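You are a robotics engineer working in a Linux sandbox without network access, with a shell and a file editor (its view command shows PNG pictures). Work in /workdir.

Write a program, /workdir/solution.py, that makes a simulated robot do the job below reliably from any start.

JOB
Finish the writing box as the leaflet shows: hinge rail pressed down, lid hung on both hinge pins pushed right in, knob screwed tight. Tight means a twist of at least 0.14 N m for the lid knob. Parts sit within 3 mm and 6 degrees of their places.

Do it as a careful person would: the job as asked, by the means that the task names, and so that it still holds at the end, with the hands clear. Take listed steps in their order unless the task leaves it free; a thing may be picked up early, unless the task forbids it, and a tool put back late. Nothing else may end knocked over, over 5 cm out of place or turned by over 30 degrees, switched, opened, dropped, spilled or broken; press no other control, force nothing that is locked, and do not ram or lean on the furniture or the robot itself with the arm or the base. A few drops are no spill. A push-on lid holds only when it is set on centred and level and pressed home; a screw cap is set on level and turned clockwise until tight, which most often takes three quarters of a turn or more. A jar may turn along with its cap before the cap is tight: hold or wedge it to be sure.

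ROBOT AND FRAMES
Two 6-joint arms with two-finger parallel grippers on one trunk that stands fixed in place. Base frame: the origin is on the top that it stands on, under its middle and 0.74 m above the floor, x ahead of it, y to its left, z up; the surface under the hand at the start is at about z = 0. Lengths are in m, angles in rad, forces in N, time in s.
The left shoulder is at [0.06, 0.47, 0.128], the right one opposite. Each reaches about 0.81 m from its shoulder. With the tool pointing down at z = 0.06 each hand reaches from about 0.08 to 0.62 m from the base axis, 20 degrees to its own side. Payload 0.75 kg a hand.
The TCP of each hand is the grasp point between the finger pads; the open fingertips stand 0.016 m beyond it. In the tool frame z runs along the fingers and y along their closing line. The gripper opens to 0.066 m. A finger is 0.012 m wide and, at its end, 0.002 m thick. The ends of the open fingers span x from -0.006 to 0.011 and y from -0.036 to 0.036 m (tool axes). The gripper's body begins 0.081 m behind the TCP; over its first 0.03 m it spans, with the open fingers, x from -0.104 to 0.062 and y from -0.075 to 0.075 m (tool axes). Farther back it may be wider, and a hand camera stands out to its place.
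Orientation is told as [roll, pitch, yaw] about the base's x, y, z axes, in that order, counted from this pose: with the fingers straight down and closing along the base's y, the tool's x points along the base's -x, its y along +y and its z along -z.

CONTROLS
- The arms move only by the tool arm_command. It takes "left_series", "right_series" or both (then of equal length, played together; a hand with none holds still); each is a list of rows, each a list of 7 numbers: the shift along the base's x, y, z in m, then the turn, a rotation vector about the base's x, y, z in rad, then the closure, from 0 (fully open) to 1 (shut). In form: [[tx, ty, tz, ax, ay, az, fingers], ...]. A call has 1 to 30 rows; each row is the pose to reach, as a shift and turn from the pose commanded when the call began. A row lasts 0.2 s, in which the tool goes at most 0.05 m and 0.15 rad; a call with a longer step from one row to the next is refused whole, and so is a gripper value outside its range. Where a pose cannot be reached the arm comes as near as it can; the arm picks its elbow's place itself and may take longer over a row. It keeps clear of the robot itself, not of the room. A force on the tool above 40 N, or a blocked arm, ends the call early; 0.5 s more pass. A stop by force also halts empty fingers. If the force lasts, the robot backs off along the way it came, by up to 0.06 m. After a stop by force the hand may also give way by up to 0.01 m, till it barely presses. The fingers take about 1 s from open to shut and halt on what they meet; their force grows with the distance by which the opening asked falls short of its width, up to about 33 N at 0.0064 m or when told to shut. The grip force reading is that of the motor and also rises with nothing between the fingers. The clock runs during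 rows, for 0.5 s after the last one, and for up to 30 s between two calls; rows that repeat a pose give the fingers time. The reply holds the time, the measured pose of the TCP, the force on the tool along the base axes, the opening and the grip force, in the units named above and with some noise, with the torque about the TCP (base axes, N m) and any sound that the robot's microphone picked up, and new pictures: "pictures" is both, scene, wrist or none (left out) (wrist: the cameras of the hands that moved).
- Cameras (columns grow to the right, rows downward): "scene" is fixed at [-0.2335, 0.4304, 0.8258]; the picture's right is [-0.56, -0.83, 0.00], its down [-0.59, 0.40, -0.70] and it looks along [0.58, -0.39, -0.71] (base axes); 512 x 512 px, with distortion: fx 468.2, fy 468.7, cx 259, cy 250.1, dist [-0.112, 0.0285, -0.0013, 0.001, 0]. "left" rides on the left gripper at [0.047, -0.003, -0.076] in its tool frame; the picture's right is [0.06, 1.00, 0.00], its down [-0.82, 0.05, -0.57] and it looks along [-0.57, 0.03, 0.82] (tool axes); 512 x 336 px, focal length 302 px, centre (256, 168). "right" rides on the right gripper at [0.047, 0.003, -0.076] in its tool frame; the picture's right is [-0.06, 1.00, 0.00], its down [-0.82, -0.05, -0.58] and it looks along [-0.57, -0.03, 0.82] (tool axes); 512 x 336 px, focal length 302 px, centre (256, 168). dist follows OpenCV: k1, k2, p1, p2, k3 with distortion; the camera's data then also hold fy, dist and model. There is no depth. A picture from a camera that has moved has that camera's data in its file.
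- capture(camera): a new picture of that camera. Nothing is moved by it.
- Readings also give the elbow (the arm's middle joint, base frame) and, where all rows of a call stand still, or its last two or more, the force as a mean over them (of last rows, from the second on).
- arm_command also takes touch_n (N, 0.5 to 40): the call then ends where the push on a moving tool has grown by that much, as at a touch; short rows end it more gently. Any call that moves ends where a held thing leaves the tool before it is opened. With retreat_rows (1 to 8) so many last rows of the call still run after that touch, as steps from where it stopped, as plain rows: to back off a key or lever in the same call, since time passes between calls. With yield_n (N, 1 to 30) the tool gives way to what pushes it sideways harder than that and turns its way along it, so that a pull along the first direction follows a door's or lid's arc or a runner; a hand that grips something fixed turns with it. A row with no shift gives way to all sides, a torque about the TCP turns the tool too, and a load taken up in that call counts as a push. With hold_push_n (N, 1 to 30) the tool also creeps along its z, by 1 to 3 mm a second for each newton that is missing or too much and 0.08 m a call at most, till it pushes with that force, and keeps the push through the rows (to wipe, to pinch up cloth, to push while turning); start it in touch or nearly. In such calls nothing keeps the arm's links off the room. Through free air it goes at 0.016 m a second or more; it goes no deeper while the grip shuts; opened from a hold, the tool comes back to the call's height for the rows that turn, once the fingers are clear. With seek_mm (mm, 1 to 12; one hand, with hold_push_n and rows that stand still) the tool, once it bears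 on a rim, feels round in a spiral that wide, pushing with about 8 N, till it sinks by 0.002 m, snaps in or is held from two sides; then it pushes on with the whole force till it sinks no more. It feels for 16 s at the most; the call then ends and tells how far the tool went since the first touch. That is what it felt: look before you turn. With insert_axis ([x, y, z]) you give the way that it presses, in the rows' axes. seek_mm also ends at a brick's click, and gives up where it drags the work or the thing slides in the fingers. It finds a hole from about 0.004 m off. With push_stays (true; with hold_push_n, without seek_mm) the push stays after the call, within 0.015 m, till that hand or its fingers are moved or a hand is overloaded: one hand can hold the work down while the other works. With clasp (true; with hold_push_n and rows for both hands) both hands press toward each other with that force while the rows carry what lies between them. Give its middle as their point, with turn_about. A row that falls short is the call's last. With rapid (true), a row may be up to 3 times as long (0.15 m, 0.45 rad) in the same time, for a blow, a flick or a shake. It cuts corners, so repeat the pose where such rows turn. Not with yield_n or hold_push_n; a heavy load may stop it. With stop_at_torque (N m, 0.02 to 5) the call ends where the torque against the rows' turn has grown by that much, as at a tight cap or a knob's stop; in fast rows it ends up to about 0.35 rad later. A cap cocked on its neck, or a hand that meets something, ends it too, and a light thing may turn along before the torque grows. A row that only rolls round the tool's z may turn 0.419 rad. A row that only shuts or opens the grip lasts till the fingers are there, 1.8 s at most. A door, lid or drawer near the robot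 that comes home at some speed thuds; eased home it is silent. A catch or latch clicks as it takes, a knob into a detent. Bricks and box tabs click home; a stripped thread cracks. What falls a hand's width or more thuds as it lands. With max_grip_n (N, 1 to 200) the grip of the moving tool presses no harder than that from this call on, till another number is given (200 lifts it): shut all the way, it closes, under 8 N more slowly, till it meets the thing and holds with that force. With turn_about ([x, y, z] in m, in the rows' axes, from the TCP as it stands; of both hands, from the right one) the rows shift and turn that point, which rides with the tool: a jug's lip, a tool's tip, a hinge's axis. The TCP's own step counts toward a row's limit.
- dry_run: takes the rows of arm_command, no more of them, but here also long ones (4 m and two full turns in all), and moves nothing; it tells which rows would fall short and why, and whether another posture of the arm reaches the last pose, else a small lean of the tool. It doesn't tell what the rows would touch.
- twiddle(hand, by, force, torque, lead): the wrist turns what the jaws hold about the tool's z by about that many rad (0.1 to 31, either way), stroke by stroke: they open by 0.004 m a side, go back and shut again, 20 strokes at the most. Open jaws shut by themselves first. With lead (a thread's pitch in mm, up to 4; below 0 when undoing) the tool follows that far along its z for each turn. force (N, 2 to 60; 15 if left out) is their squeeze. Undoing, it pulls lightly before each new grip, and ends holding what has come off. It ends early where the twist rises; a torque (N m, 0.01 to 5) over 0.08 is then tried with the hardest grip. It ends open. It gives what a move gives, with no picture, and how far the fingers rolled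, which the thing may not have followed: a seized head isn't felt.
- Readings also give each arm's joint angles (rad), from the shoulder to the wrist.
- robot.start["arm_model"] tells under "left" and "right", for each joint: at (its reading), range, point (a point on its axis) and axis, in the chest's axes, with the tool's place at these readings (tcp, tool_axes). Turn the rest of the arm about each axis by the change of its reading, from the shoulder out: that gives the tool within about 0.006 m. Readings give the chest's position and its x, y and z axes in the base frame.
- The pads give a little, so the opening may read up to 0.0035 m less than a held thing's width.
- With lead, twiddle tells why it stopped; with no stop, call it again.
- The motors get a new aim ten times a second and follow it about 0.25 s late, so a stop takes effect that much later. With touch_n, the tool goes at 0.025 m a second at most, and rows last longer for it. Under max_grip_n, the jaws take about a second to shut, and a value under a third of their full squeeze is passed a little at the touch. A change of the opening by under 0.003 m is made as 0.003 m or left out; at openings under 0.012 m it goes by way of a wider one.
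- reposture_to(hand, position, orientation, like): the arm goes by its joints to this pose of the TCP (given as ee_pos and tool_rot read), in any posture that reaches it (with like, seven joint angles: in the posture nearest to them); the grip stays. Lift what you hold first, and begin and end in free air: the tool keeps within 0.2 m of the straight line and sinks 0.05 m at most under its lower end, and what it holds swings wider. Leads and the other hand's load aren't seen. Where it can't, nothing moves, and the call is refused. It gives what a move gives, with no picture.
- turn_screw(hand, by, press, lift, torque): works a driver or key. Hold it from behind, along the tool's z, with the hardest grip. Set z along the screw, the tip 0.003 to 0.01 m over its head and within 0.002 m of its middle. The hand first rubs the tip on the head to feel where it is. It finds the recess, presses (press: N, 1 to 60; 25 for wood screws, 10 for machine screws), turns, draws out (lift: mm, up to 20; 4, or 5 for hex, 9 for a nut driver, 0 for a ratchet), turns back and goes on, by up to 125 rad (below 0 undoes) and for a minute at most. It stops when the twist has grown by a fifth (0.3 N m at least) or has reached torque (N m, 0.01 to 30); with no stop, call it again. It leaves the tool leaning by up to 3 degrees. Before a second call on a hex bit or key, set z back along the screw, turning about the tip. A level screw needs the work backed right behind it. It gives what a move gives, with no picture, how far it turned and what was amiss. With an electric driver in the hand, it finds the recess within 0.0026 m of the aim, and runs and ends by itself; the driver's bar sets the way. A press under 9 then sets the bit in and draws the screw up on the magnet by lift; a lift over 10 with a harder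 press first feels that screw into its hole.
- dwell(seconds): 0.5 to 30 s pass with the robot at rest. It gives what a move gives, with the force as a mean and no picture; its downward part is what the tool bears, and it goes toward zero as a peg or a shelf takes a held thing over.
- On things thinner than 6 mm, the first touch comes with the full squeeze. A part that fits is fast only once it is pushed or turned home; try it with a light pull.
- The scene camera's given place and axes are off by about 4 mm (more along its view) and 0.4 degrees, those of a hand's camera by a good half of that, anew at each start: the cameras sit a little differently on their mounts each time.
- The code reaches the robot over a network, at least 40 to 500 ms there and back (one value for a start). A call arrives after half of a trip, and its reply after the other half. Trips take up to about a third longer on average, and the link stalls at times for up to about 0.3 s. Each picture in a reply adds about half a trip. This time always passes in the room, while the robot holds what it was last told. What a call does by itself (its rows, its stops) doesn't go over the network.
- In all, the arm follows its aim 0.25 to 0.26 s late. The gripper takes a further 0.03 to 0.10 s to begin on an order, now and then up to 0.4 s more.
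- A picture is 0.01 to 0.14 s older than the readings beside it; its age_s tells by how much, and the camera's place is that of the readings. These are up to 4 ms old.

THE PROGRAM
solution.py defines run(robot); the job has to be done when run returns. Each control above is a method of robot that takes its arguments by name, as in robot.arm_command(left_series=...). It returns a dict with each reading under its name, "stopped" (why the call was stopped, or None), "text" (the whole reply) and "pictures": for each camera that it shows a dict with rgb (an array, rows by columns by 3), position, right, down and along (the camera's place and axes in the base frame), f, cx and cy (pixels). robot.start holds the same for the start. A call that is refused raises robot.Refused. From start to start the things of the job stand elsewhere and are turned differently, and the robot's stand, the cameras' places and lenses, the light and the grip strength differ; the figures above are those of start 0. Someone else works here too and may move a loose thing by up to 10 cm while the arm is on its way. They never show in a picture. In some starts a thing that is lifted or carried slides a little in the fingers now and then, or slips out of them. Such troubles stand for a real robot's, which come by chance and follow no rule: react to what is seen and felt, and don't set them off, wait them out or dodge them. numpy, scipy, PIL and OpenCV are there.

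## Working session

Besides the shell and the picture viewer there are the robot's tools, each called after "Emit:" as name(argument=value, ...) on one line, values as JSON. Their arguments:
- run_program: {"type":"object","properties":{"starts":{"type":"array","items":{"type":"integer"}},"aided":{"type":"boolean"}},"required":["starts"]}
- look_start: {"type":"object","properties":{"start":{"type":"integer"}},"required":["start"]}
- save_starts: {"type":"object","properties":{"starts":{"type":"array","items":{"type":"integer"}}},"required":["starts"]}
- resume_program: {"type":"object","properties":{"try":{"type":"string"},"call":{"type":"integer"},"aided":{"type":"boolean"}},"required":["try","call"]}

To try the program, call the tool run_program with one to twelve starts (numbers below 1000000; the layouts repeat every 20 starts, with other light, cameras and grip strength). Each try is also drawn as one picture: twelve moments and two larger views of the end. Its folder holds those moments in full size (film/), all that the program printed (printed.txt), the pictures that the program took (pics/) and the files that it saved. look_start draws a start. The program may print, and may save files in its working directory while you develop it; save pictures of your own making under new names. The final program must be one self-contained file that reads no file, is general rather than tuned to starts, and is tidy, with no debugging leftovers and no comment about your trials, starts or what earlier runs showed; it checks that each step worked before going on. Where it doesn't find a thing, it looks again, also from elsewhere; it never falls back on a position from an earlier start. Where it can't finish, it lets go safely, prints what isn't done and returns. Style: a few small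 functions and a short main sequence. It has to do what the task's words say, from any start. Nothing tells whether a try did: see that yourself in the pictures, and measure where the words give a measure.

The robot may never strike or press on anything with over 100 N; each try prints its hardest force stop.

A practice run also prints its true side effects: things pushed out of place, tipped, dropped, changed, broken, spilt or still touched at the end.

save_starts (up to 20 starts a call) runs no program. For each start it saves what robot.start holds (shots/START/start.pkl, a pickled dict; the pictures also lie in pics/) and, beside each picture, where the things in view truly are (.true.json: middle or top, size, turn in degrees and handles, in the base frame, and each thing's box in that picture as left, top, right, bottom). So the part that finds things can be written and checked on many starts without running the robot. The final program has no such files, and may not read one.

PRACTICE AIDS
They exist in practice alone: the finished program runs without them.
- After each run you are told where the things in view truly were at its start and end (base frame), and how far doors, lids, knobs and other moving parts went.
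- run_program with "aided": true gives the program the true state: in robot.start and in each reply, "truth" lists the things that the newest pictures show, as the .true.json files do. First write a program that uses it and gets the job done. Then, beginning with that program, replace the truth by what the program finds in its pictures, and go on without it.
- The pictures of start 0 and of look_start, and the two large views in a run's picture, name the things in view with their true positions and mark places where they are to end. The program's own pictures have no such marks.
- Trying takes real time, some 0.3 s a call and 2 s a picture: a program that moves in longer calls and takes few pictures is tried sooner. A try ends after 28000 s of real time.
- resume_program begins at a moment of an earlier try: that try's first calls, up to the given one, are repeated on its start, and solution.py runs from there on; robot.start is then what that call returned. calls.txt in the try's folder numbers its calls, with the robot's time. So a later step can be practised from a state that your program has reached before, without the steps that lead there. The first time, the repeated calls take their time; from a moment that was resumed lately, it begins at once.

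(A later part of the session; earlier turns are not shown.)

```bash
cd /workdir; wc -l src/*.py; cat src/00_head.py src/10_solid.py
```

```text
   92 src/00_head.py
  117 src/10_solid.py
   97 src/20_model.py
   56 src/25_parts.py
  209 src/30_vision.py
  187 src/40_arm.py
  152 src/50_cell.py
  144 src/60_search.py
  178 src/70_skills.py
  142 src/80_steps.py
   44 src/90_main.py
 1418 total
"""Assembles the writing box: partition, hinge rail, lid, hinge pins, knob and pen rest.

Everything is located by fitting the edges of 3-D models to the pictures. Lengths are in
millimetres; "the board's frame" has its origin on the table under the middle of the parts board.
"""
from dataclasses import dataclass

import cv2
import numpy as np
from scipy.ndimage import maximum_filter1d
from scipy.spatial import ConvexHull
from scipy.spatial.transform import Rotation

DEG = np.pi / 180


# ---------------------------------------------------------------- poses

def pose(xyz=(0, 0, 0), turn=(0, 0, 0)):
    """4 x 4 pose from a shift and a rotation vector."""
    matrix = np.eye(4)
    matrix[:3, :3] = Rotation.from_rotvec(turn).as_matrix()
    matrix[:3, 3] = xyz
    return matrix


def shift(x=0.0, y=0.0, z=0.0):
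    return pose((x, y, z))


def spin(axis, degrees):
    return pose(turn=np.eye(3)["xyz".index(axis)] * degrees * DEG)


def inv(matrix):
    return np.linalg.inv(matrix)


def six(matrix):
    """Shift and rotation vector of a pose."""
    return np.r_[matrix[:3, 3], Rotation.from_matrix(matrix[:3, :3]).as_rotvec()]


def between(start, end):
    """Shift and turn from one pose to another, along the axes that both are given in."""
    return np.r_[end[:3, 3] - start[:3, 3], Rotation.from_matrix(end[:3, :3] @ start[:3, :3].T).as_rotvec()]


def moved(start, step):
    """The inverse of between()."""
    end = pose(turn=step[3:]) @ start
    end[:3, 3] = start[:3, 3] + step[:3]
    return end


def apply(matrix, points):
    return np.asarray(points, float) @ matrix[:3, :3].T + matrix[:3, 3]


def unit(vectors):
    return vectors / (np.linalg.norm(vectors, axis=-1, keepdims=True) + 1e-12)


def spread(mm, degrees, placed=np.eye(4)):
    """Covariance along a pose's own axes, from standard deviations (one number, or one for each axis of its parent)."""
    turn = np.kron(np.eye(2), placed[:3, :3])
    return turn.T @ np.diag(np.r_[np.broadcast_to(mm, 3), np.broadcast_to(degrees, 3) * DEG] ** 2) @ turn


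DOWN = np.diag([-1.0, 1, -1, 1])


def hand_at(xyz, yaw=0.0, lean=0.0):
    """A hand's pose: at yaw 0 its camera faces along x; leaning points the fingers that way."""
    return shift(*xyz) @ spin("z", yaw) @ spin("y", -lean) @ DOWN


def pads_at(xyz, yaw, lean):
    """The pose of a hand that holds a point near the ends of its pads."""
    return hand_at(xyz, yaw, lean) @ shift(-2.5, 0, -10)


def tips_at(xyz, yaw, lean):
    """The pose of a hand whose fingertips reach down to a point."""
    return shift(z=5 * abs(np.sin(lean * DEG))) @ hand_at(xyz, yaw, lean) @ shift(-3.1, 0, -15.6)


def eye_at(target, yaw, dip, distance):
    """The pose of a hand whose camera looks at a point, dip degrees downward."""
    return hand_at(target, yaw, 55 - dip) @ shift(0.57 * distance - 47, 0, 76 - 0.82 * distance)


# ---------------------------------------------------------------- shapes

COLOURS = {"table": (105, 135, 155), "board": (98, 70, 62), "wood": (235, 185, 115), "pine": (250, 220, 160),
           "grey": (150, 150, 132), "steel": (185, 182, 178), "brass": (215, 165, 60), "yellow": (245, 205, 70),
           "red": (160, 82, 50), "hole": (50, 36, 28), "finger": (42, 39, 37), "unknown": (1, 1, 1)}
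MATERIALS = list(COLOURS)
PALETTE = np.array(list(COLOURS.values()), float)
UNKNOWN, BRASS = MATERIALS.index("unknown"), MATERIALS.index("brass")


class Solid:
    """The convex hull of some points, with its faces and its edges."""

    def __init__(self, points, material):
        self.points = points = np.array(points, float)
        self.material = MATERIALS.index(material)
        hull = ConvexHull(points)
        self.planes = hull.equations[np.unique(hull.equations.round(4) + 0.0, axis=0, return_index=True)[1]]
        self.centre = (points.min(0) + points.max(0)) / 2
        self.radius = np.linalg.norm(points - self.centre, axis=1).max()
        normals = hull.equations[:, :3]
        self.edges = [(*points[np.delete(hull.simplices[face], corner)], normals[face], normals[other])
                      for face, others in enumerate(hull.neighbors) for corner, other in enumerate(others)
                      if face < other and normals[face] @ normals[other] < 0.9995 and material != "unknown"]


def block(material, xs, ys, zs):
    return Solid([(x, y, z) for x in xs for y in ys for z in zs], material)


def lathe(material, axis, centre, profile, sides=24):
    """A turned solid; the profile lists (place along the axis, radius)."""
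    angles = np.arange(sides) * 2 * np.pi / sides
    rings = [(r * np.cos(a), r * np.sin(a), along) for along, r in profile for a in angles]
    return Solid(np.roll(rings, "zxy".index(axis), axis=1) + centre, material)


def rod(material, axis, centre, ends, radius, sides=24):
    return lathe(material, axis, centre, [(end, radius) for end in ends], sides)


class Shape:
    """Some solids, with points strewn along their edges."""

    def __init__(self, solids, spacing=1.0):
        self.solids = solids
        self.centres = np.array([solid.centre for solid in solids])
        self.radii = np.array([solid.radius for solid in solids])
        rows = []
        for index, solid in enumerate(solids):
            for a, b, first, second in solid.edges:
                length = np.linalg.norm(b - a)
                count = int(np.ceil(length / spacing))
                line = len(rows) if length > 3 else -1 - index
                rows += [np.r_[a + (b - a) * (k + 0.5) / count, (b - a) / count, first, second, line, index]
                         for k in range(count)]
        rows = np.array(rows).reshape(-1, 14)
        self.points, self.steps, self.first, self.second = np.split(rows[:, :12], 4, axis=1)
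        self.line, self.solid = rows[:, 12:].T.astype(int)
        self.sharp = (self.first * self.second).sum(1) < 0.6
        self.corners = np.vstack([solid.points for solid in solids])
        self.probes = np.vstack([self.corners, self.points[::3]])
        self.middle = (self.corners.min(0) + self.corners.max(0)) / 2

    def distance(self, points, limit=30.0):
        """About how far the nearest of some points is from the shape, up to a limit; below zero if inside."""
        points = points[((points > self.corners.min(0) - limit) & (points < self.corners.max(0) + limit)).all(1)]
        for solid in self.solids:
            near = points[((points - solid.centre) ** 2).sum(1) < (solid.radius + max(limit, 0)) ** 2]
            limit = (near @ solid.planes[:, :3].T + solid.planes[:, 3]).max(1).min(initial=limit)
        return limit

    def outline(self, eye):
        """Indices of the edge points that face an eye or lie on the silhouette that it sees."""
        sight = eye - self.points
        first, second = (sight * self.first).sum(1) > 0, (sight * self.second).sum(1) > 0
        return np.flatnonzero((first != second) | (first & second & self.sharp))

    def cast(self, eye, rays):
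        """Distance, material and normal where each unit ray first meets the shape."""
        distance, material, normal = np.full(len(rays), np.inf), np.zeros(len(rays), int), np.zeros((len(rays), 3))
        offsets = self.centres - eye
        along = offsets @ rays.T
        near = (offsets ** 2).sum(1)[:, None] - along ** 2 < self.radii[:, None] ** 2
        for solid, chosen in zip(self.solids, near):
            chosen = np.flatnonzero(chosen)
            if len(chosen):
                slope = rays[chosen] @ solid.planes[:, :3].T + 1e-12
                reach = -(solid.planes[:, :3] @ eye + solid.planes[:, 3]) / slope
                entries = np.where(slope < 0, reach, -np.inf)
                face, entry = entries.argmax(1), entries.max(1)
                hit = (entry > 0) & (entry < np.where(slope > 0, reach, np.inf).min(1)) & (entry < distance[chosen])
                distance[chosen[hit]], material[chosen[hit]] = entry[hit], solid.material
                normal[chosen[hit]] = solid.planes[face[hit], :3]
        return distance, material, normal


class Frame:
    """A pose within a parent frame, its uncertainty along its own axes, and the shape that it carries."""

    def __init__(self, name, parent, placed, shape=None, cov=None):
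        self.name, self.parent, self.pose, self.shape, self.cov = name, parent, placed, shape, cov

    def chain(self):
        return [self] + (self.parent.chain() if self.parent else [])

    def world(self):
        return self.parent.world() @ self.pose if self.parent else self.pose

    def attach(self, parent):
        """Changes the parent without moving."""
        self.parent, self.pose = parent, inv(parent.world()) @ self.world()

    def gap(self, other):
        """About how far apart two frames' shapes are."""
        relative = inv(other.world()) @ self.world()
        return min(other.shape.distance(apply(relative, self.shape.probes)), self.shape.distance(apply(inv(relative), other.shape.probes)))
```

```bash
cd /workdir; cat src/20_model.py src/25_parts.py
```

```text
# ---------------------------------------------------------------- the things, each in its own frame

SIDES = (-1, 1)
BOARD_TOP, BOX_TOP, PLATE, HINGE_HEIGHT = 15.0, 65.0, 9.0, 14.5
HINGE = shift(-21.8, 0, BOX_TOP)  # where the rail and the lid meet, in the box's frame


def bench_shape():
    """Table, board, the box's stops and the holders of the loose parts."""
    table = block("table", (-600, 600), (-900, 900), (-20, 0))
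    table.edges = []
    holders = [((x - 9, x + 9), (173, 215), 31) for x in (30.2, 90.2)]
    for k in SIDES:
        holders += [((-63, -27), (95.5 * k, 107.8 * k), 20.8), ((70.3, 110.2), (302.6 + 17.6 * k, 302.6 + 27.5 * k), 22.8),
                    ((58.2, 106), (39 * k - 250, 51 * k - 250), 27), ((-75, -15), (39 * k - 250, 51 * k - 250), 35)]
        holders += [((x + 3 * k, x + 9 * k), (173, 215), 34.8) for x in (30.2, 90.2)]
        for j in SIDES:
            holders += [((60.5 * j - 45, 72.8 * j - 45), (52 * k, 82 * k), 20.8),
                        ((21 * j - 65, 39 * j - 65), (290.2 + 3.6 * k, 290.2 + 16 * k), 32.8)]
    return Shape([table, block("board", (-160, 160), (-360, 360), (0, BOARD_TOP))]
                 + [block("grey", xs, ys, (BOARD_TOP, top)) for xs, ys, top in holders], 1.5)


def leaflet_shape():
    """The room that the leaflet's stand may take behind the board."""
    return Shape([Solid([(x, y, z) for x, z in ((170, 0), (260, 270), (400, 270), (400, 0)) for y in (-350, 250)], "unknown")])


def box_shape():
    """The box, in the board's frame."""
    walls = (BOARD_TOP, BOX_TOP)
    solids = [block("wood", (-105, 15), (-95, 95), (BOARD_TOP, 21))]
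    for k in SIDES:
        solids += [block("wood", (-105, 15), (83 * k, 95 * k), walls), block("wood", (52 * k - 45, 60 * k - 45), (-95, 95), walls),
                   block("wood", (48 * k - 45, 60 * k - 45), (-95, 26.7), walls),
                   block("wood", (48 * k - 45, 60 * k - 45), (33.3, 95), walls),
                   block("hole", (48.3 * k - 45, 52 * k - 45), (26.7, 33.3), (24, 64.7)),
                   lathe("wood", "z", (-2.2, 89 * k, 0), [(BOX_TOP, 2.3), (72, 2.3), (73, 1.8)])]
    return Shape(solids, 1.5)


def hinge_solids(side, spans):
    """Knuckles on both halves of the hinge line, with their leaves on the given side of it."""
    axis, solids = (0, 0, HINGE_HEIGHT), []
    for k in SIDES:
        solids.append(block("steel", (5.5 * side, 16 * side), (45.2 * k, 95 * k), (PLATE, PLATE + 1.1)))
        for a, b in spans:
            solids += [rod("steel", "y", axis, (a * k, b * k), 4.5), rod("hole", "y", axis, ((a - 0.05) * k, (b + 0.05) * k), 2.5)]
    return solids


def rail_shape():
    solids = [block("pine", (0.6, 36.5), (-95, 95), (0, PLATE))] + hinge_solids(1, [(45.3, 60.8), (79.3, 94.7)])
    for k in SIDES:
        solids += [rod("hole", "z", (19.6, 89 * k, 0), (1, PLATE + 0.05), 2.6),
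                   lathe("wood", "z", (23.4, 26 * k, 0), [(PLATE, 2.3), (15, 2.3), (16, 1.8)])]
    return Shape(solids)


def lid_shape():
    apron = [(-91, PLATE), (-84, PLATE), (-84, 0), (-94.9, -17.3), (-87.3, -17.3)]
    return Shape([block("pine", (-84, -0.6), (-95, 95), (0, PLATE)), Solid([(x, 95 * k, z) for x, z in apron for k in SIDES], "pine"),
                  rod("steel", "z", (-49.4, 0, 0), (PLATE, 19.5), 2)] + hinge_solids(-1, [(62, 78)]))


def partition_shape():
    return Shape([block("wood", (-51.5, 51.5), (-3, 3), (0, 42))])


def pin_shape():
    return Shape([lathe("brass", "y", (0, 0, 0), [(-49.2, 0.5), (-44.4, 2.3), (0, 2.3)]),
                  lathe("brass", "y", (0, 0, 0), [(0, 4.9), (11.4, 4.9), (14.6, 2.1)])], 0.7)


def knob_shape():
    return Shape([lathe("yellow", "z", (0, 0, 0), profile) for profile in (
        [(0, 8.2), (2.7, 8.2), (4.7, 6.7)], [(2.9, 6.7), (12.3, 6.7)], [(11.3, 8.9), (13.6, 13), (20.8, 13), (23, 11), (24, 7.2)])])


def rest_shape():
    return Shape([block("red", (-10, 10), (-40, 40), (0, 10))] + [block("red", (5 * k, 10 * k), (-40, 40), (0, 15)) for k in SIDES])


def finger_shape(side):
    """One finger of a shut gripper, and the room that its slide takes."""
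    finger = [(x, y, 15.3) for x in (8.15, -1.9) for y in (0, 1.5)] + [(x, y, -62) for x in (23.7, -29.6) for y in (7.7, 35.4)]
    slide = [(x, y, z) for x, z in ((19, -41), (27, -46), (31, -55), (31, -80), (0, -80), (0, -41)) for y in (6, 36)]
    return Shape([Solid(np.array(finger) * (1, side, 1), "finger"), Solid(np.array(slide) * (1, side, 1), "unknown")])


def hand_shape():
    """The room that the gripper's body, its bracket and the wrist take."""
    return Shape([block("unknown", *spans) for spans in (
        ((-34, 34), (-78, 78), (-112, -81)), ((-120, 0), (-28, 28), (-145, -92)), ((-35, 35), (-35, 35), (-240, -110)),
        ((30, 64), (-14, 14), (-92, -62)))])


# ---------------------------------------------------------------- the parts: where they go and how they are handled

@dataclass(eq=False)
class Part(Frame):
    name: str
    shape: Shape
    side: int  # 1 if the left hand fits it, -1 if the right one
    seat: np.ndarray  # its place in the box's frame
    way: list  # shifts from the seat that lead it in
    marks: list  # points of it that have to be aligned
    tolerance: float  # how exactly, at the start of the way
    width: float  # between the fingers
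    grasps: list  # poses of the hand in its frame, the best first
    post: np.ndarray  # pose in the box's frame from which the other hand watches
    rests: list  # the ways in which it can lie, as (axis, degrees)
    twins: tuple = (0,)  # turns about its z after which it looks the same
    pose = parent = cov = None  # until it is found


def upward(*heights):
    return [(0, 0, z) for z in heights]


def make_pin(name, side):
    return Part(name, pin_shape(), side, HINGE @ spin("z", 90 - 90 * side) @ shift(0, 94.7, HINGE_HEIGHT),
                way=[(0, y * side, 0) for y in (52, 46, 41, 35, 29, 23, 17, 12, 8, 4, 1, -2)],
                marks=[(0, -49, 0), (0, -20, 0)], tolerance=0.6, width=9.8,
                grasps=[pads_at((0, 8.5, 0), -90, 26)] + [tips_at((0, 8, -4.2), -90, lean) for lean in (20, 10, 30)],
                post=eye_at((-22, 115 * side, 80), 45 * side, 32, 200), rests=[("x", 3.3)])


def make_parts():
    partition = Part("partition", partition_shape(), 1, shift(-45, 30, 21), way=upward(46, 41, 36, 30, 22, 14, 7, 1, -5),
                     marks=[(-51, 0, 0), (51, 0, 0)], tolerance=0.4, width=6,
                     grasps=[hand_at((x, 0, 34), 0, lean) for lean in (0, 15, -15) for x in (-25, 0)],
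                     post=eye_at((-45, 30, 65), 90, 30, 260), rests=[("x", 0), ("x", 90)], twins=(0, 180))
    rail = Part("hinge rail", rail_shape(), -1, HINGE, way=upward(11, 6, 3, 0, -3, -6),
                marks=[(19.6, -89, 0), (19.6, 89, 0)], tolerance=0.45, width=36,
                grasps=[hand_at((18.5, 0, 18), yaw, lean) for yaw, lean in ((90, 25), (90, 12), (90, 0), (-90, -20), (-90, -8))],
                post=eye_at((-10, 70, 70), -90, 35, 230), rests=[("y", 0), ("y", 165), ("y", 90)])
    lid = Part("lid", lid_shape(), -1, HINGE, way=[(-11, 0, 4)] + [(x, 0, -2) for x in (-11, -7, -3, 0, 1.5)],
               marks=[(0, -70, 0), (0, 70, 0)], tolerance=0.6, width=4.5,
               grasps=[pads_at((-49.4, 0, 16), 60 + turn, lean) for turn in (0, 20, -20, 40, 60, -40, 80, -60, 100, 120, -80, 140)
                       for lean in (12, 0, -12)],
               post=eye_at((-30, 70, 75), -90, 40, 230), rests=[("y", 0), ("y", 11), ("y", 180)])
    knob = Part("knob", knob_shape(), 1, HINGE @ shift(-49.4, 0, PLATE), way=upward(14, 9, 5, 2, -1, -3),
                marks=[(0, 0, 0), (0, 0, 24)], tolerance=0.5, width=25.5,
                grasps=[hand_at((0, 0, 22), yaw, lean) for lean in (10, 20, 30) for yaw in (-70, -90)],
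                post=eye_at((-71, 0, 85), 70, 20, 270), rests=[("x", 0), ("x", 180), ("x", 72)], twins=range(0, 360, 15))
    rest = Part("pen rest", rest_shape(), 1, HINGE @ shift(23.4, 0, PLATE), way=upward(10, 5, 2, -1, -4, -7),
                marks=[(0, -26, 0), (0, 26, 0)], tolerance=0.45, width=20,
                grasps=[tips_at((0, 0, 1.5), -90, lean) for lean in (20, 30, 10)],
                post=eye_at((2, 0, 80), 55, 22, 270), rests=[("y", 0), ("y", 90), ("y", 180)], twins=(0, 180))
    return [partition, rail, lid, make_pin("left pin", 1), make_pin("right pin", -1), knob, rest]
```

```bash
cd /workdir; cat src/30_vision.py src/40_arm.py
```

```text
# ---------------------------------------------------------------- fitting shapes to pictures

def features(rgb):
    """Two hues and a brightness, little changed by shade."""
    logs = np.log(np.maximum(rgb, 0) + 14.0)
    return logs @ np.array([[2.0, 0, 0.2], [-2.0, 2.0, 0.3], [0, -2.0, 0.1]], np.float32)


class View:
    """A picture and the frame of the camera that took it (x right, y down, z along)."""

    def __init__(self, frame, picture):
        self.frame, self.hands = frame, []
        self.rgb = cv2.GaussianBlur(picture["rgb"].astype(np.float32), (0, 0), 0.6)
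        self.focal = np.array([picture["f"], picture.get("fy", picture["f"])])
        self.centre = np.array([picture["cx"], picture["cy"]]) - 0.5
        self.dist = np.array(picture.get("dist", np.zeros(5)), float)
        self.size = np.array(self.rgb.shape[1::-1])

    def distort(self, xy):
        if not self.dist.any():
            return xy
        k1, k2, p1, p2, k3 = self.dist
        x, y = xy[..., 0], xy[..., 1]
        r2 = x * x + y * y
        bulge = 1 + np.minimum(r2, 1) * (k1 + np.minimum(r2, 1) * (k2 + np.minimum(r2, 1) * k3))
        return np.stack([x * bulge + 2 * p1 * x * y + p2 * (r2 + 2 * x * x),
                         y * bulge + 2 * p2 * x * y + p1 * (r2 + 2 * y * y)], -1)

    def pixels(self, points, placed=np.eye(4)):
        local = apply(inv(self.frame.world()) @ placed, points)
        return self.distort(local[..., :2] / np.maximum(local[..., 2:], 1.0)) * self.focal + self.centre

    def rays(self, pixels):
        wanted = xy = (np.asarray(pixels, float) - self.centre) / self.focal
        for _ in range(4):
            xy = xy + wanted - self.distort(xy)
        return unit(np.c_[xy, np.ones(len(xy))]) @ self.frame.world()[:3, :3].T

    def eye(self):
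        return self.frame.world()[:3, 3]

    def on_level(self, pixels, z):
        """Where the rays through some pixels meet a horizontal plane."""
        rays = self.rays(pixels)
        return self.eye() + rays * (z - self.eye()[2]) / np.minimum(rays[:, 2:], -1e-3)

    def inside(self, pixels, margin=4):
        return ((pixels > margin) & (pixels < self.size - 1 - margin)).all(-1)

    def sample(self, pixels):
        pixels = pixels.astype(np.float32)
        return cv2.remap(self.rgb, pixels[..., 0], pixels[..., 1], cv2.INTER_CUBIC, borderMode=cv2.BORDER_REPLICATE)


def cast(bodies, eye, rays):
    """Distance, material and normal where each ray first meets one of the bodies."""
    distance, material, normal = np.full(len(rays), np.inf), np.full(len(rays), UNKNOWN), np.zeros((len(rays), 3))
    for body in bodies:
        placed = body.world()
        far, kind, facing = body.shape.cast(apply(inv(placed), eye), rays @ placed[:3, :3])
        hit = far < distance
        distance[hit], material[hit], normal[hit] = far[hit], kind[hit], facing[hit] @ placed[:3, :3].T
    return distance, material, normal


class Edges:
    """The edge points of some bodies that should show in a view, and the contrast expected across them."""

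    def __init__(self, view, bodies, wanted, gap=3.0):
        self.view = view
        columns = zip(*(self.strew(body, bodies.index(body), gap) for body in wanted))
        self.owner, self.index, self.line, self.points, self.pixels, self.normal = map(np.concatenate, columns)
        offsets = np.array([0, -2.2, -0.8, 0.8, 2.2])[:, None, None]
        rays = view.rays((self.pixels + offsets * self.normal).reshape(-1, 2))
        distance, material, facing = (a.reshape(5, len(self.pixels), *a.shape[1:]) for a in cast(bodies + view.hands, view.eye(), rays))
        shaded = distance > distance[2:4].min(0) + 4
        colour = features(PALETTE[material] * (0.7 + 0.3 * facing[..., 2:]) * (1 - 0.22 * shaded[..., None]))
        self.contrast = colour[3] - colour[2]
        self.glint = (material[3] == BRASS).astype(int) - (material[2] == BRASS)
        depth = np.linalg.norm(self.points - view.eye(), axis=1)
        keep = ((distance[0] > depth - 0.4) & (distance.min(0) > 0.85 * depth) & (material[1:] != UNKNOWN).all(0)
                & (material[1] == material[2]) & (material[3] == material[4])
                & (np.linalg.norm(self.contrast, axis=1) > 0.1) & ((material[2] != BRASS) | (material[3] != BRASS)))
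        for name in ("owner", "index", "line", "points", "pixels", "normal", "contrast", "glint"):
            setattr(self, name, getattr(self, name)[keep])
        _, group, counts = np.unique(self.owner * 1000003 + self.line, return_inverse=True, return_counts=True)
        self.weight = 1 / (2 + counts[group] * gap / 15)

    def strew(self, body, owner, gap):
        """Edge points of one body, about gap pixels apart."""
        view, shape, placed = self.view, body.shape, body.world()
        index = shape.outline(apply(inv(placed), view.eye()))
        pixels = view.pixels(shape.points[index], placed)
        index, pixels = index[view.inside(pixels)], pixels[view.inside(pixels)]
        along = view.pixels(shape.points[index] + shape.steps[index], placed) - pixels
        passed = np.cumsum(np.minimum(np.linalg.norm(along, axis=1) / gap, 1)).astype(int)
        keep = np.diff(passed, prepend=0) > 0
        index, normal = index[keep], unit(along[keep])[:, ::-1] * (-1, 1)
        return np.full(len(index), owner), index, shape.line[index], apply(placed, shape.points[index]), pixels[keep], normal

    def measure(self, reach, count=5):
        """The likeliest places of each edge along its normal, up to reach pixels off, and their strengths."""
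        stride = 0.5 if reach < 8 else 1.0
        steps = np.arange(-reach - 2, reach + 2.1, stride)
        line = self.pixels[:, None] + steps[:, None] * self.normal[:, None]
        tangent = (self.normal[:, ::-1] * (1, -1))[:, None]
        rgb = np.mean([self.view.sample(line + side * tangent) for side in (-1.5, 0, 1.5)], axis=0)
        slope = np.linalg.norm(np.gradient(rgb, stride, axis=1), axis=2)
        colour, near = features(rgb), int(2.5 / stride)
        padded = np.pad(colour, ((0, 0), (near, near), (0, 0)), "edge")
        agrees = np.max([(unit(change) * unit(self.contrast)[:, None]).sum(2) * 1.6
                         for change in (np.gradient(colour, axis=1), padded[:, 2 * near:] - padded[:, :-2 * near])], axis=0)
        brighter = self.glint[:, None] * np.gradient(rgb[..., :2].sum(2), axis=1) > 0
        agrees = np.maximum(agrees.clip(0, 1), brighter) * slope / (maximum_filter1d(slope, 2 * near + 1) + 1e-6)
        relative = slope / (0.05 * rgb.mean(2) + 4)
        before, peak, after = slope[:, :-2], slope[:, 1:-1], slope[:, 2:]
        strength = (agrees * relative ** 2 / (relative ** 2 + 1))[:, 1:-1] * (peak > before) * (peak >= after)
        strength *= self.view.inside(line[:, 1:-1], 1.5)
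        place = steps[1:-1] + stride * 0.5 * (after - before) / np.maximum(2 * peak - before - after, 1e-6)
        best = np.argsort(-strength * np.exp(-0.5 * (steps[1:-1] / (reach + 2)) ** 2), axis=1)[:, :count]
        self.strength = np.take_along_axis(strength, best, 1)
        self.place = np.where(self.strength > 0, np.take_along_axis(place, best, 1), 1e3)

    def jacobian(self, bodies, free):
        """How far each edge point moves along its normal as the free frames move."""
        camera = self.view.frame.world()
        local = apply(inv(camera), self.points)
        scaled = self.normal * self.view.focal / local[:, 2:]
        pull = np.c_[scaled, -(scaled * local[:, :2]).sum(1) / local[:, 2]] @ camera[:3, :3].T
        blocks = []
        for frame in free:
            placed = frame.world()
            sign = np.array([frame in body.chain() for body in bodies], int) - (frame in self.view.frame.chain())
            twist = np.cross(self.points - placed[:3, 3], pull)
            blocks.append(np.c_[pull @ placed[:3, :3], twist @ placed[:3, :3]] * sign[self.owner, None])
        return np.hstack(blocks)


def match(place, strength, moves, sigma):
    """How well each candidate place agrees with the edge points after they have moved."""
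    return strength * np.exp(-0.5 * ((place - moves[..., None]) / sigma) ** 2)


def anneal(jacobian, place, strength, weight, mean, cov, rng):
    """Searches a wide prior for the step that puts most edge points on edges."""
    chosen = rng.permutation(len(place))[:350]
    jacobian, place, strength = (a[chosen].astype(np.float32) for a in (jacobian, place, strength))
    weight = np.sqrt(weight[chosen]) * np.sqrt(len(weight) / len(chosen))
    root, information = np.linalg.cholesky(cov), inv(cov)
    wide = np.sqrt(np.median(((jacobian @ root) ** 2).sum(1)))
    steps = mean[None]
    for scale in (1.2, 0.6, 0.35, 0.2, 0.1):
        tries = steps[rng.integers(len(steps), size=600)] + scale * rng.normal(size=(600, len(mean))) @ root.T
        steps = np.vstack([steps, tries])
        fits = match(place, strength, (steps @ jacobian.T).astype(np.float32), max(1.5, 0.35 * scale * wide)).max(2) @ weight
        steps = steps[np.argsort(0.5 * (((steps - mean) @ information) * (steps - mean)).sum(1) - fits)[:15]]
    return steps[0]


def settle(jacobian, place, strength, weight, mean, cov, step, sigmas):
    """Refines a step by robust least squares; returns it with its covariance."""
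    information = inv(cov)
    for sigma in sigmas:
        odds = match(place, strength, jacobian @ step, sigma)
        total = odds.sum(1) + 1e-9
        trust = weight * total / (total + 0.15) * np.minimum(total, 1) ** 0.5 / (0.5 * sigma) ** 2
        normal = jacobian.T @ (jacobian * trust[:, None]) + information
        step = np.linalg.solve(normal, jacobian.T @ (trust * (odds * place).sum(1) / total) + information @ mean)
    return step, inv(normal)


def fit(views, bodies, free, wanted=None, rounds=3, seed=0):
    """Moves the free frames until the wanted bodies' edges lie on the pictures' edges.

    Returns, for each view and wanted body, how many of its edge points were found and looked for.
    """
    wanted = wanted or bodies
    rng = np.random.default_rng(seed)
    priors = [frame.pose for frame in free]
    cov = np.zeros((6 * len(free), 6 * len(free)))
    for k, frame in enumerate(free):
        cov[6 * k:6 * k + 6, 6 * k:6 * k + 6] = frame.cov
    doubt, tally = cov, {}
    for stage in range(rounds):
        seen = [edges for edges in (Edges(view, bodies, wanted) for view in views) if len(edges.pixels)]
        if not seen:
            return {}
        jacobian = np.vstack([edges.jacobian(bodies, free) for edges in seen])
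        wide = np.sqrt(np.percentile(((jacobian @ doubt) * jacobian).sum(1), 90))
        for edges in seen:
            edges.measure(int(np.clip(3 * wide, 3 if stage == rounds - 1 else 7, 60)))
        found = [np.concatenate([getattr(edges, name) for edges in seen]) for name in ("place", "strength", "weight")]
        mean = np.concatenate([six(inv(frame.pose) @ prior) for frame, prior in zip(free, priors)])
        step = anneal(jacobian, *found, mean, cov, rng) if stage == 0 and wide > 2.5 else np.zeros(len(mean))
        sigmas = np.geomspace(*((4, 1.5), (2.5, 0.9), (1.2, 0.7))[min(stage, 1) + (stage == rounds - 1)], 8)
        step, posterior = settle(jacobian, *found, mean, cov, step, sigmas)
        doubt = posterior + 0.02 * cov
        for frame, part in zip(free, step.reshape(-1, 6)):
            frame.pose = frame.pose @ pose(part[:3], part[3:])
    for k, frame in enumerate(free):
        frame.cov = posterior[6 * k:6 * k + 6, 6 * k:6 * k + 6]
    agreement = np.minimum(2 * match(*found[:2], jacobian @ step, 1.2).max(1), 1)
    for edges, good in zip(seen, np.split(agreement, np.cumsum([len(edges.pixels) for edges in seen]))):
        for owner in np.unique(edges.owner):
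            tally[edges.view, bodies[owner]] = np.array([good[edges.owner == owner].sum(), (edges.owner == owner).sum()])
    return tally




# ---------------------------------------------------------------- the arms

JOINTS = [0, 1, 3, 4, 5, 6]
MARGINS = np.array([0.1, 0.08, 0.5, 1.4, 0.08, 0.25])  # kept from the ends of the joints' ranges
WIDE = 66.0
STIFFNESS = np.array([110, 330, 330, 50, 130, 30]) * 1000.0  # N mm for each rad


class Trouble(Exception):
    """A step did not go as it should."""


def camera_pose(picture):
    placed = shift(*np.array(picture["position"]) * 1000)
    placed[:3, :3] = Rotation.from_matrix(np.array([picture[axis] for axis in ("right", "down", "along")]).T).as_matrix()
    return placed


def line(start, end, pace):
    """Poses from start to end, pace millimetres (or as many times 3 mrad) apart."""
    step = between(start, end)
    count = int(np.ceil(max(np.linalg.norm(step[:3]), np.linalg.norm(step[3:]) / 0.003, 1e-6) / pace))
    return [moved(start, step * k / count) for k in range(1, count + 1)]


class Arm:
    """One arm with its hand, its camera, and what has been learnt about its joints."""

    def __init__(self, cell, side, sign):
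        self.cell, self.side, self.sign = cell, side, sign
        start = cell.robot.start
        model, chest = start["arm_model"][side], np.array(start["chest position"])
        self.zero, self.limits = np.array(model["at"])[JOINTS], np.array(model["range"])[JOINTS]
        self.pivots, self.axes = (np.array(model["point"])[JOINTS] + chest) * 1000, unit(np.array(model["axis"])[JOINTS])
        self.tool = shift(*(model["tcp"] + chest) * 1000)
        self.tool[:3, :3] = Rotation.from_matrix(np.array(model["tool_axes"]).T).as_matrix()
        self.drag = np.array([(0, play) for play in (4, 11, 6, 3, 3, 2.5)]) / 1000  # each joint's sag and play
        self.drag_cov = np.tile(np.diag([0.006, 0.003]) ** 2, (6, 1, 1))
        self.hand = Frame(side + " hand", None, np.eye(4), hand_shape(), spread(10, 3.5))
        self.fingers = [Frame("finger", self.hand, np.eye(4), finger_shape(k)) for k in SIDES]
        self.joints, self.closure = self.zero, 0.0
        self.forget()
        self.read(start)
        self.aim = self.reading
        self.camera = Frame(side, self.hand, inv(self.reading) @ camera_pose(start["pictures"][side]), cov=spread(2, 0.2))

    def forward(self, joints):
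        """The tool's pose and its Jacobian."""
        placed, pivots, axes = np.eye(4), [], []
        turns = Rotation.from_rotvec(self.axes * (joints - self.zero)[:, None]).as_matrix()
        for pivot, axis, turn in zip(self.pivots, self.axes, turns):
            pivots.append(apply(placed, pivot))
            axes.append(placed[:3, :3] @ axis)
            placed = placed @ np.block([[turn, (pivot - turn @ pivot)[:, None]], [0, 0, 0, 1]])
        placed = placed @ self.tool
        return placed, np.c_[np.cross(axes, placed[:3, 3] - pivots), axes].T

    def inverse(self, target, joints):
        for _ in range(30):
            placed, jacobian = self.forward(joints)
            step = np.linalg.solve(jacobian, between(placed, target))
            joints = joints + step / max(1, np.abs(step).max() / 0.3)
            if np.abs(step).max() < 1e-4:
                break
        return joints

    def solve(self, target):
        """The joint angles for a pose with the elbow up and the wrist unwound, or None if it is out of reach."""
        out = target[:3, 3] - 200 * target[:3, 2] - self.pivots[0]
        if np.hypot(*out[:2]) < 90 or np.linalg.norm(out) > 640:
            return None
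        seed = np.array([-np.arctan2(out[1], out[0]), 0.2, 1.4, 0, 1.54, 0])
        seed[5] = between(self.forward(seed)[0], target)[5]
        joints = self.inverse(target, seed)
        joints[5] = (joints[5] + np.pi) % (2 * np.pi) - np.pi
        inside = (joints > self.limits[:, 0] + MARGINS).all() and (joints < self.limits[:, 1] - MARGINS).all()
        return joints if inside and np.abs(between(self.forward(joints)[0], target)).max() < 0.01 else None

    def read(self, reply):
        """Takes in a reply's readings; the farther the joints went, the less sure the hand's true pose."""
        value = {key[len(self.side) + 1:]: np.array(item) for key, item in reply.items() if key.startswith(self.side + "_")}
        self.reading = shift(*value["ee_pos"] * 1000) @ pose(turn=Rotation.from_euler("xyz", value["tool_rot"]).as_rotvec()) @ DOWN
        joints = self.inverse(self.reading, value["joint angles"][JOINTS])
        travel, self.joints = np.linalg.norm(joints - self.joints), joints
        self.residue, self.roamed = self.offset + (self.residue - self.offset) * np.exp(-travel ** 2), self.roamed + travel
        self.hand.pose = moved(self.forward(joints + self.bias)[0], self.residue)
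        self.hand.cov = self.hand.cov + spread(3.5, 1.2) * min(travel, 1.0) ** 1.5 + spread(0.15, 0.05)
        self.drag_cov += np.diag([0.005 ** 2, 0.001 ** 2]) * min(travel, 1.0) + np.diag([0.0004, 0.0001]) ** 2
        self.opening, self.force = 1000 * float(value["opening"]), value.get("mean force", value["ft_force"])
        for finger, k in zip(self.fingers, SIDES):
            finger.pose = shift(y=k * self.opening / 2)

    def forget(self):
        """Knows nothing of the errors of the readings: each joint's bias, the stand's offset, and a residue that holds near by."""
        self.bias, self.offset, self.residue, self.roamed = np.zeros(6), np.zeros(6), np.zeros(6), 1.0
        self.error_cov = np.diag(np.r_[np.repeat((1, 3), 3) * DEG, np.repeat((5, 0.1 * DEG), 3)] ** 2)

    def rebias(self):
        """Learns about those errors from the hand's fitted pose."""
        placed, jacobian = self.forward(self.joints + self.bias)
        rows = np.c_[jacobian, np.eye(6)]
        gain = self.error_cov @ rows.T @ inv(rows @ self.error_cov @ rows.T + spread(2, 0.3) / np.clip(self.roamed, 0.02, 1))
        step = gain @ between(moved(placed, self.offset), self.hand.pose)
        self.bias, self.offset, self.error_cov = self.bias + step[:6], self.offset + step[6:], self.error_cov - gain @ rows @ self.error_cov
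        self.residue, self.roamed = between(self.forward(self.joints + self.bias)[0], self.hand.pose), 0.0

    def send(self, aims, **options):
        """Commands some poses (as the readings give them) in turn; returns why the arm stopped, if it did."""
        for first in range(0, len(aims), 30):
            rows = [np.r_[between(self.aim, aim) / (1000, 1000, 1000, 1, 1, 1), self.closure].tolist() for aim in aims[first:first + 30]]
            reply = self.cell.call("arm_command", **{self.side + "_series": rows}, **options)
            self.aim = self.reading if reply["stopped"] else aims[first:first + 30][-1]
            if reply["stopped"]:
                return reply["stopped"]
            if "out of reach" in reply["text"]:
                self.aim = self.forward(self.joints - self.drag[:, 0])[0]
                return "out of reach"

    def glide(self, *waypoints, pace=30, free=True):
        """Takes the hand through the waypoints on straight lines, each joint's aim leading it by its friction."""
        path, last = [self.joints], self.hand.pose
        for waypoint in waypoints:
            for placed in line(last, waypoint, pace):
                path.append(self.inverse(moved(placed, -self.residue), path[-1] + self.bias) - self.bias)
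            last = waypoint
        sag, play = self.drag.T
        ways = np.clip(np.diff(path, axis=0) / 0.0005, -1, 1)
        aims = [path[0] + ways[0] * play, *(path[1:] + ways * play)] + [path[-1] + ways[-1] * play] * 2 + [path[-1]]
        aims = [self.forward(aim - sag)[0] for aim in aims]
        stopped = self.send(line(self.aim, aims[0], 40) + aims[1:])
        if stopped:
            raise Trouble(f"the {self.side} arm stopped: {stopped}")
        if free:
            self.learn(ways[-1], self.joints - path[-1])

    def learn(self, ways, errors):
        """Updates each joint's sag and play from how far it came to rest from its goal."""
        for j, (way, error) in enumerate(zip(ways, errors)):
            if abs(way) > 0.9:
                row = np.array([1, -way])
                gain = self.drag_cov[j] @ row / (row @ self.drag_cov[j] @ row + 0.002 ** 2)
                self.drag[j] += gain * error
                self.drag_cov[j] -= np.outer(gain, row @ self.drag_cov[j])
        self.drag[:, 1] = np.clip(self.drag[:, 1], 0.001, 0.04)

    def go(self, *waypoints, within=3.0, pace=30, points=((0, 0, 0), (60, 0, 0), (0, 60, 0))):
        """Glides, then corrects until some points of the hand rest within so many millimetres of their goal."""
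        self.glide(*waypoints, pace=pace)
        for attempt in range(12):
            errors = (apply(self.hand.pose, points) - apply(waypoints[-1], points)) * (1, 1, 0.7)
            if np.linalg.norm(errors, axis=1).max() < within * (1 + attempt / 15):
                break
            self.glide(waypoints[-1], pace=pace)

    def travel(self, target, level=125, within=3.0):
        """Goes up to a level, across with the wrist turning the way that it can, and down to a pose."""
        start, end = (shift(z=max(level - placed[2, 3], 0)) @ placed for placed in (self.hand.pose, target))
        joints = self.solve(target)
        if joints is None:
            raise Trouble(f"the {self.side} arm cannot reach where it has to")
        middle = self.forward((self.joints + joints) / 2)[0]
        middle[:3, 3] = (start[:3, 3] + end[:3, 3]) / 2
        self.go(start, middle, end, target, within=within, pace=35)

    def push(self, force, point=(0, 0, 0), rows=4):
        """Leans on what the hand touches, with a force (N, base axes) at one of its points."""
        placed, jacobian = self.forward(self.joints + self.bias)
        bend = jacobian.T @ np.r_[force, np.cross(placed[:3, :3] @ point, force)] / STIFFNESS
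        sag, play = self.drag.T
        aim = self.forward(self.joints + bend + np.clip(bend / 0.002, -1, 1) * play - sag)[0]
        return self.send(line(self.aim, aim, 4) + [aim] * rows)

    def relax(self):
        """Stops leaning on anything."""
        self.send(line(self.aim, self.forward(self.joints - self.drag[:, 0])[0], 8))

    def twiddle(self, **options):
        """Turns what is between the fingers; tells whether the twist stopped it."""
        reply = self.cell.call("twiddle", hand=self.side, **options)
        self.aim, self.closure = self.forward(self.joints - self.drag[:, 0])[0], 1 - min(self.opening / WIDE, 1)
        return "twist" in (reply["stopped"] or "")

    def grip(self, opening, **options):
        self.closure = 1 - opening / WIDE
        self.send([self.aim] * 3, **options)
```

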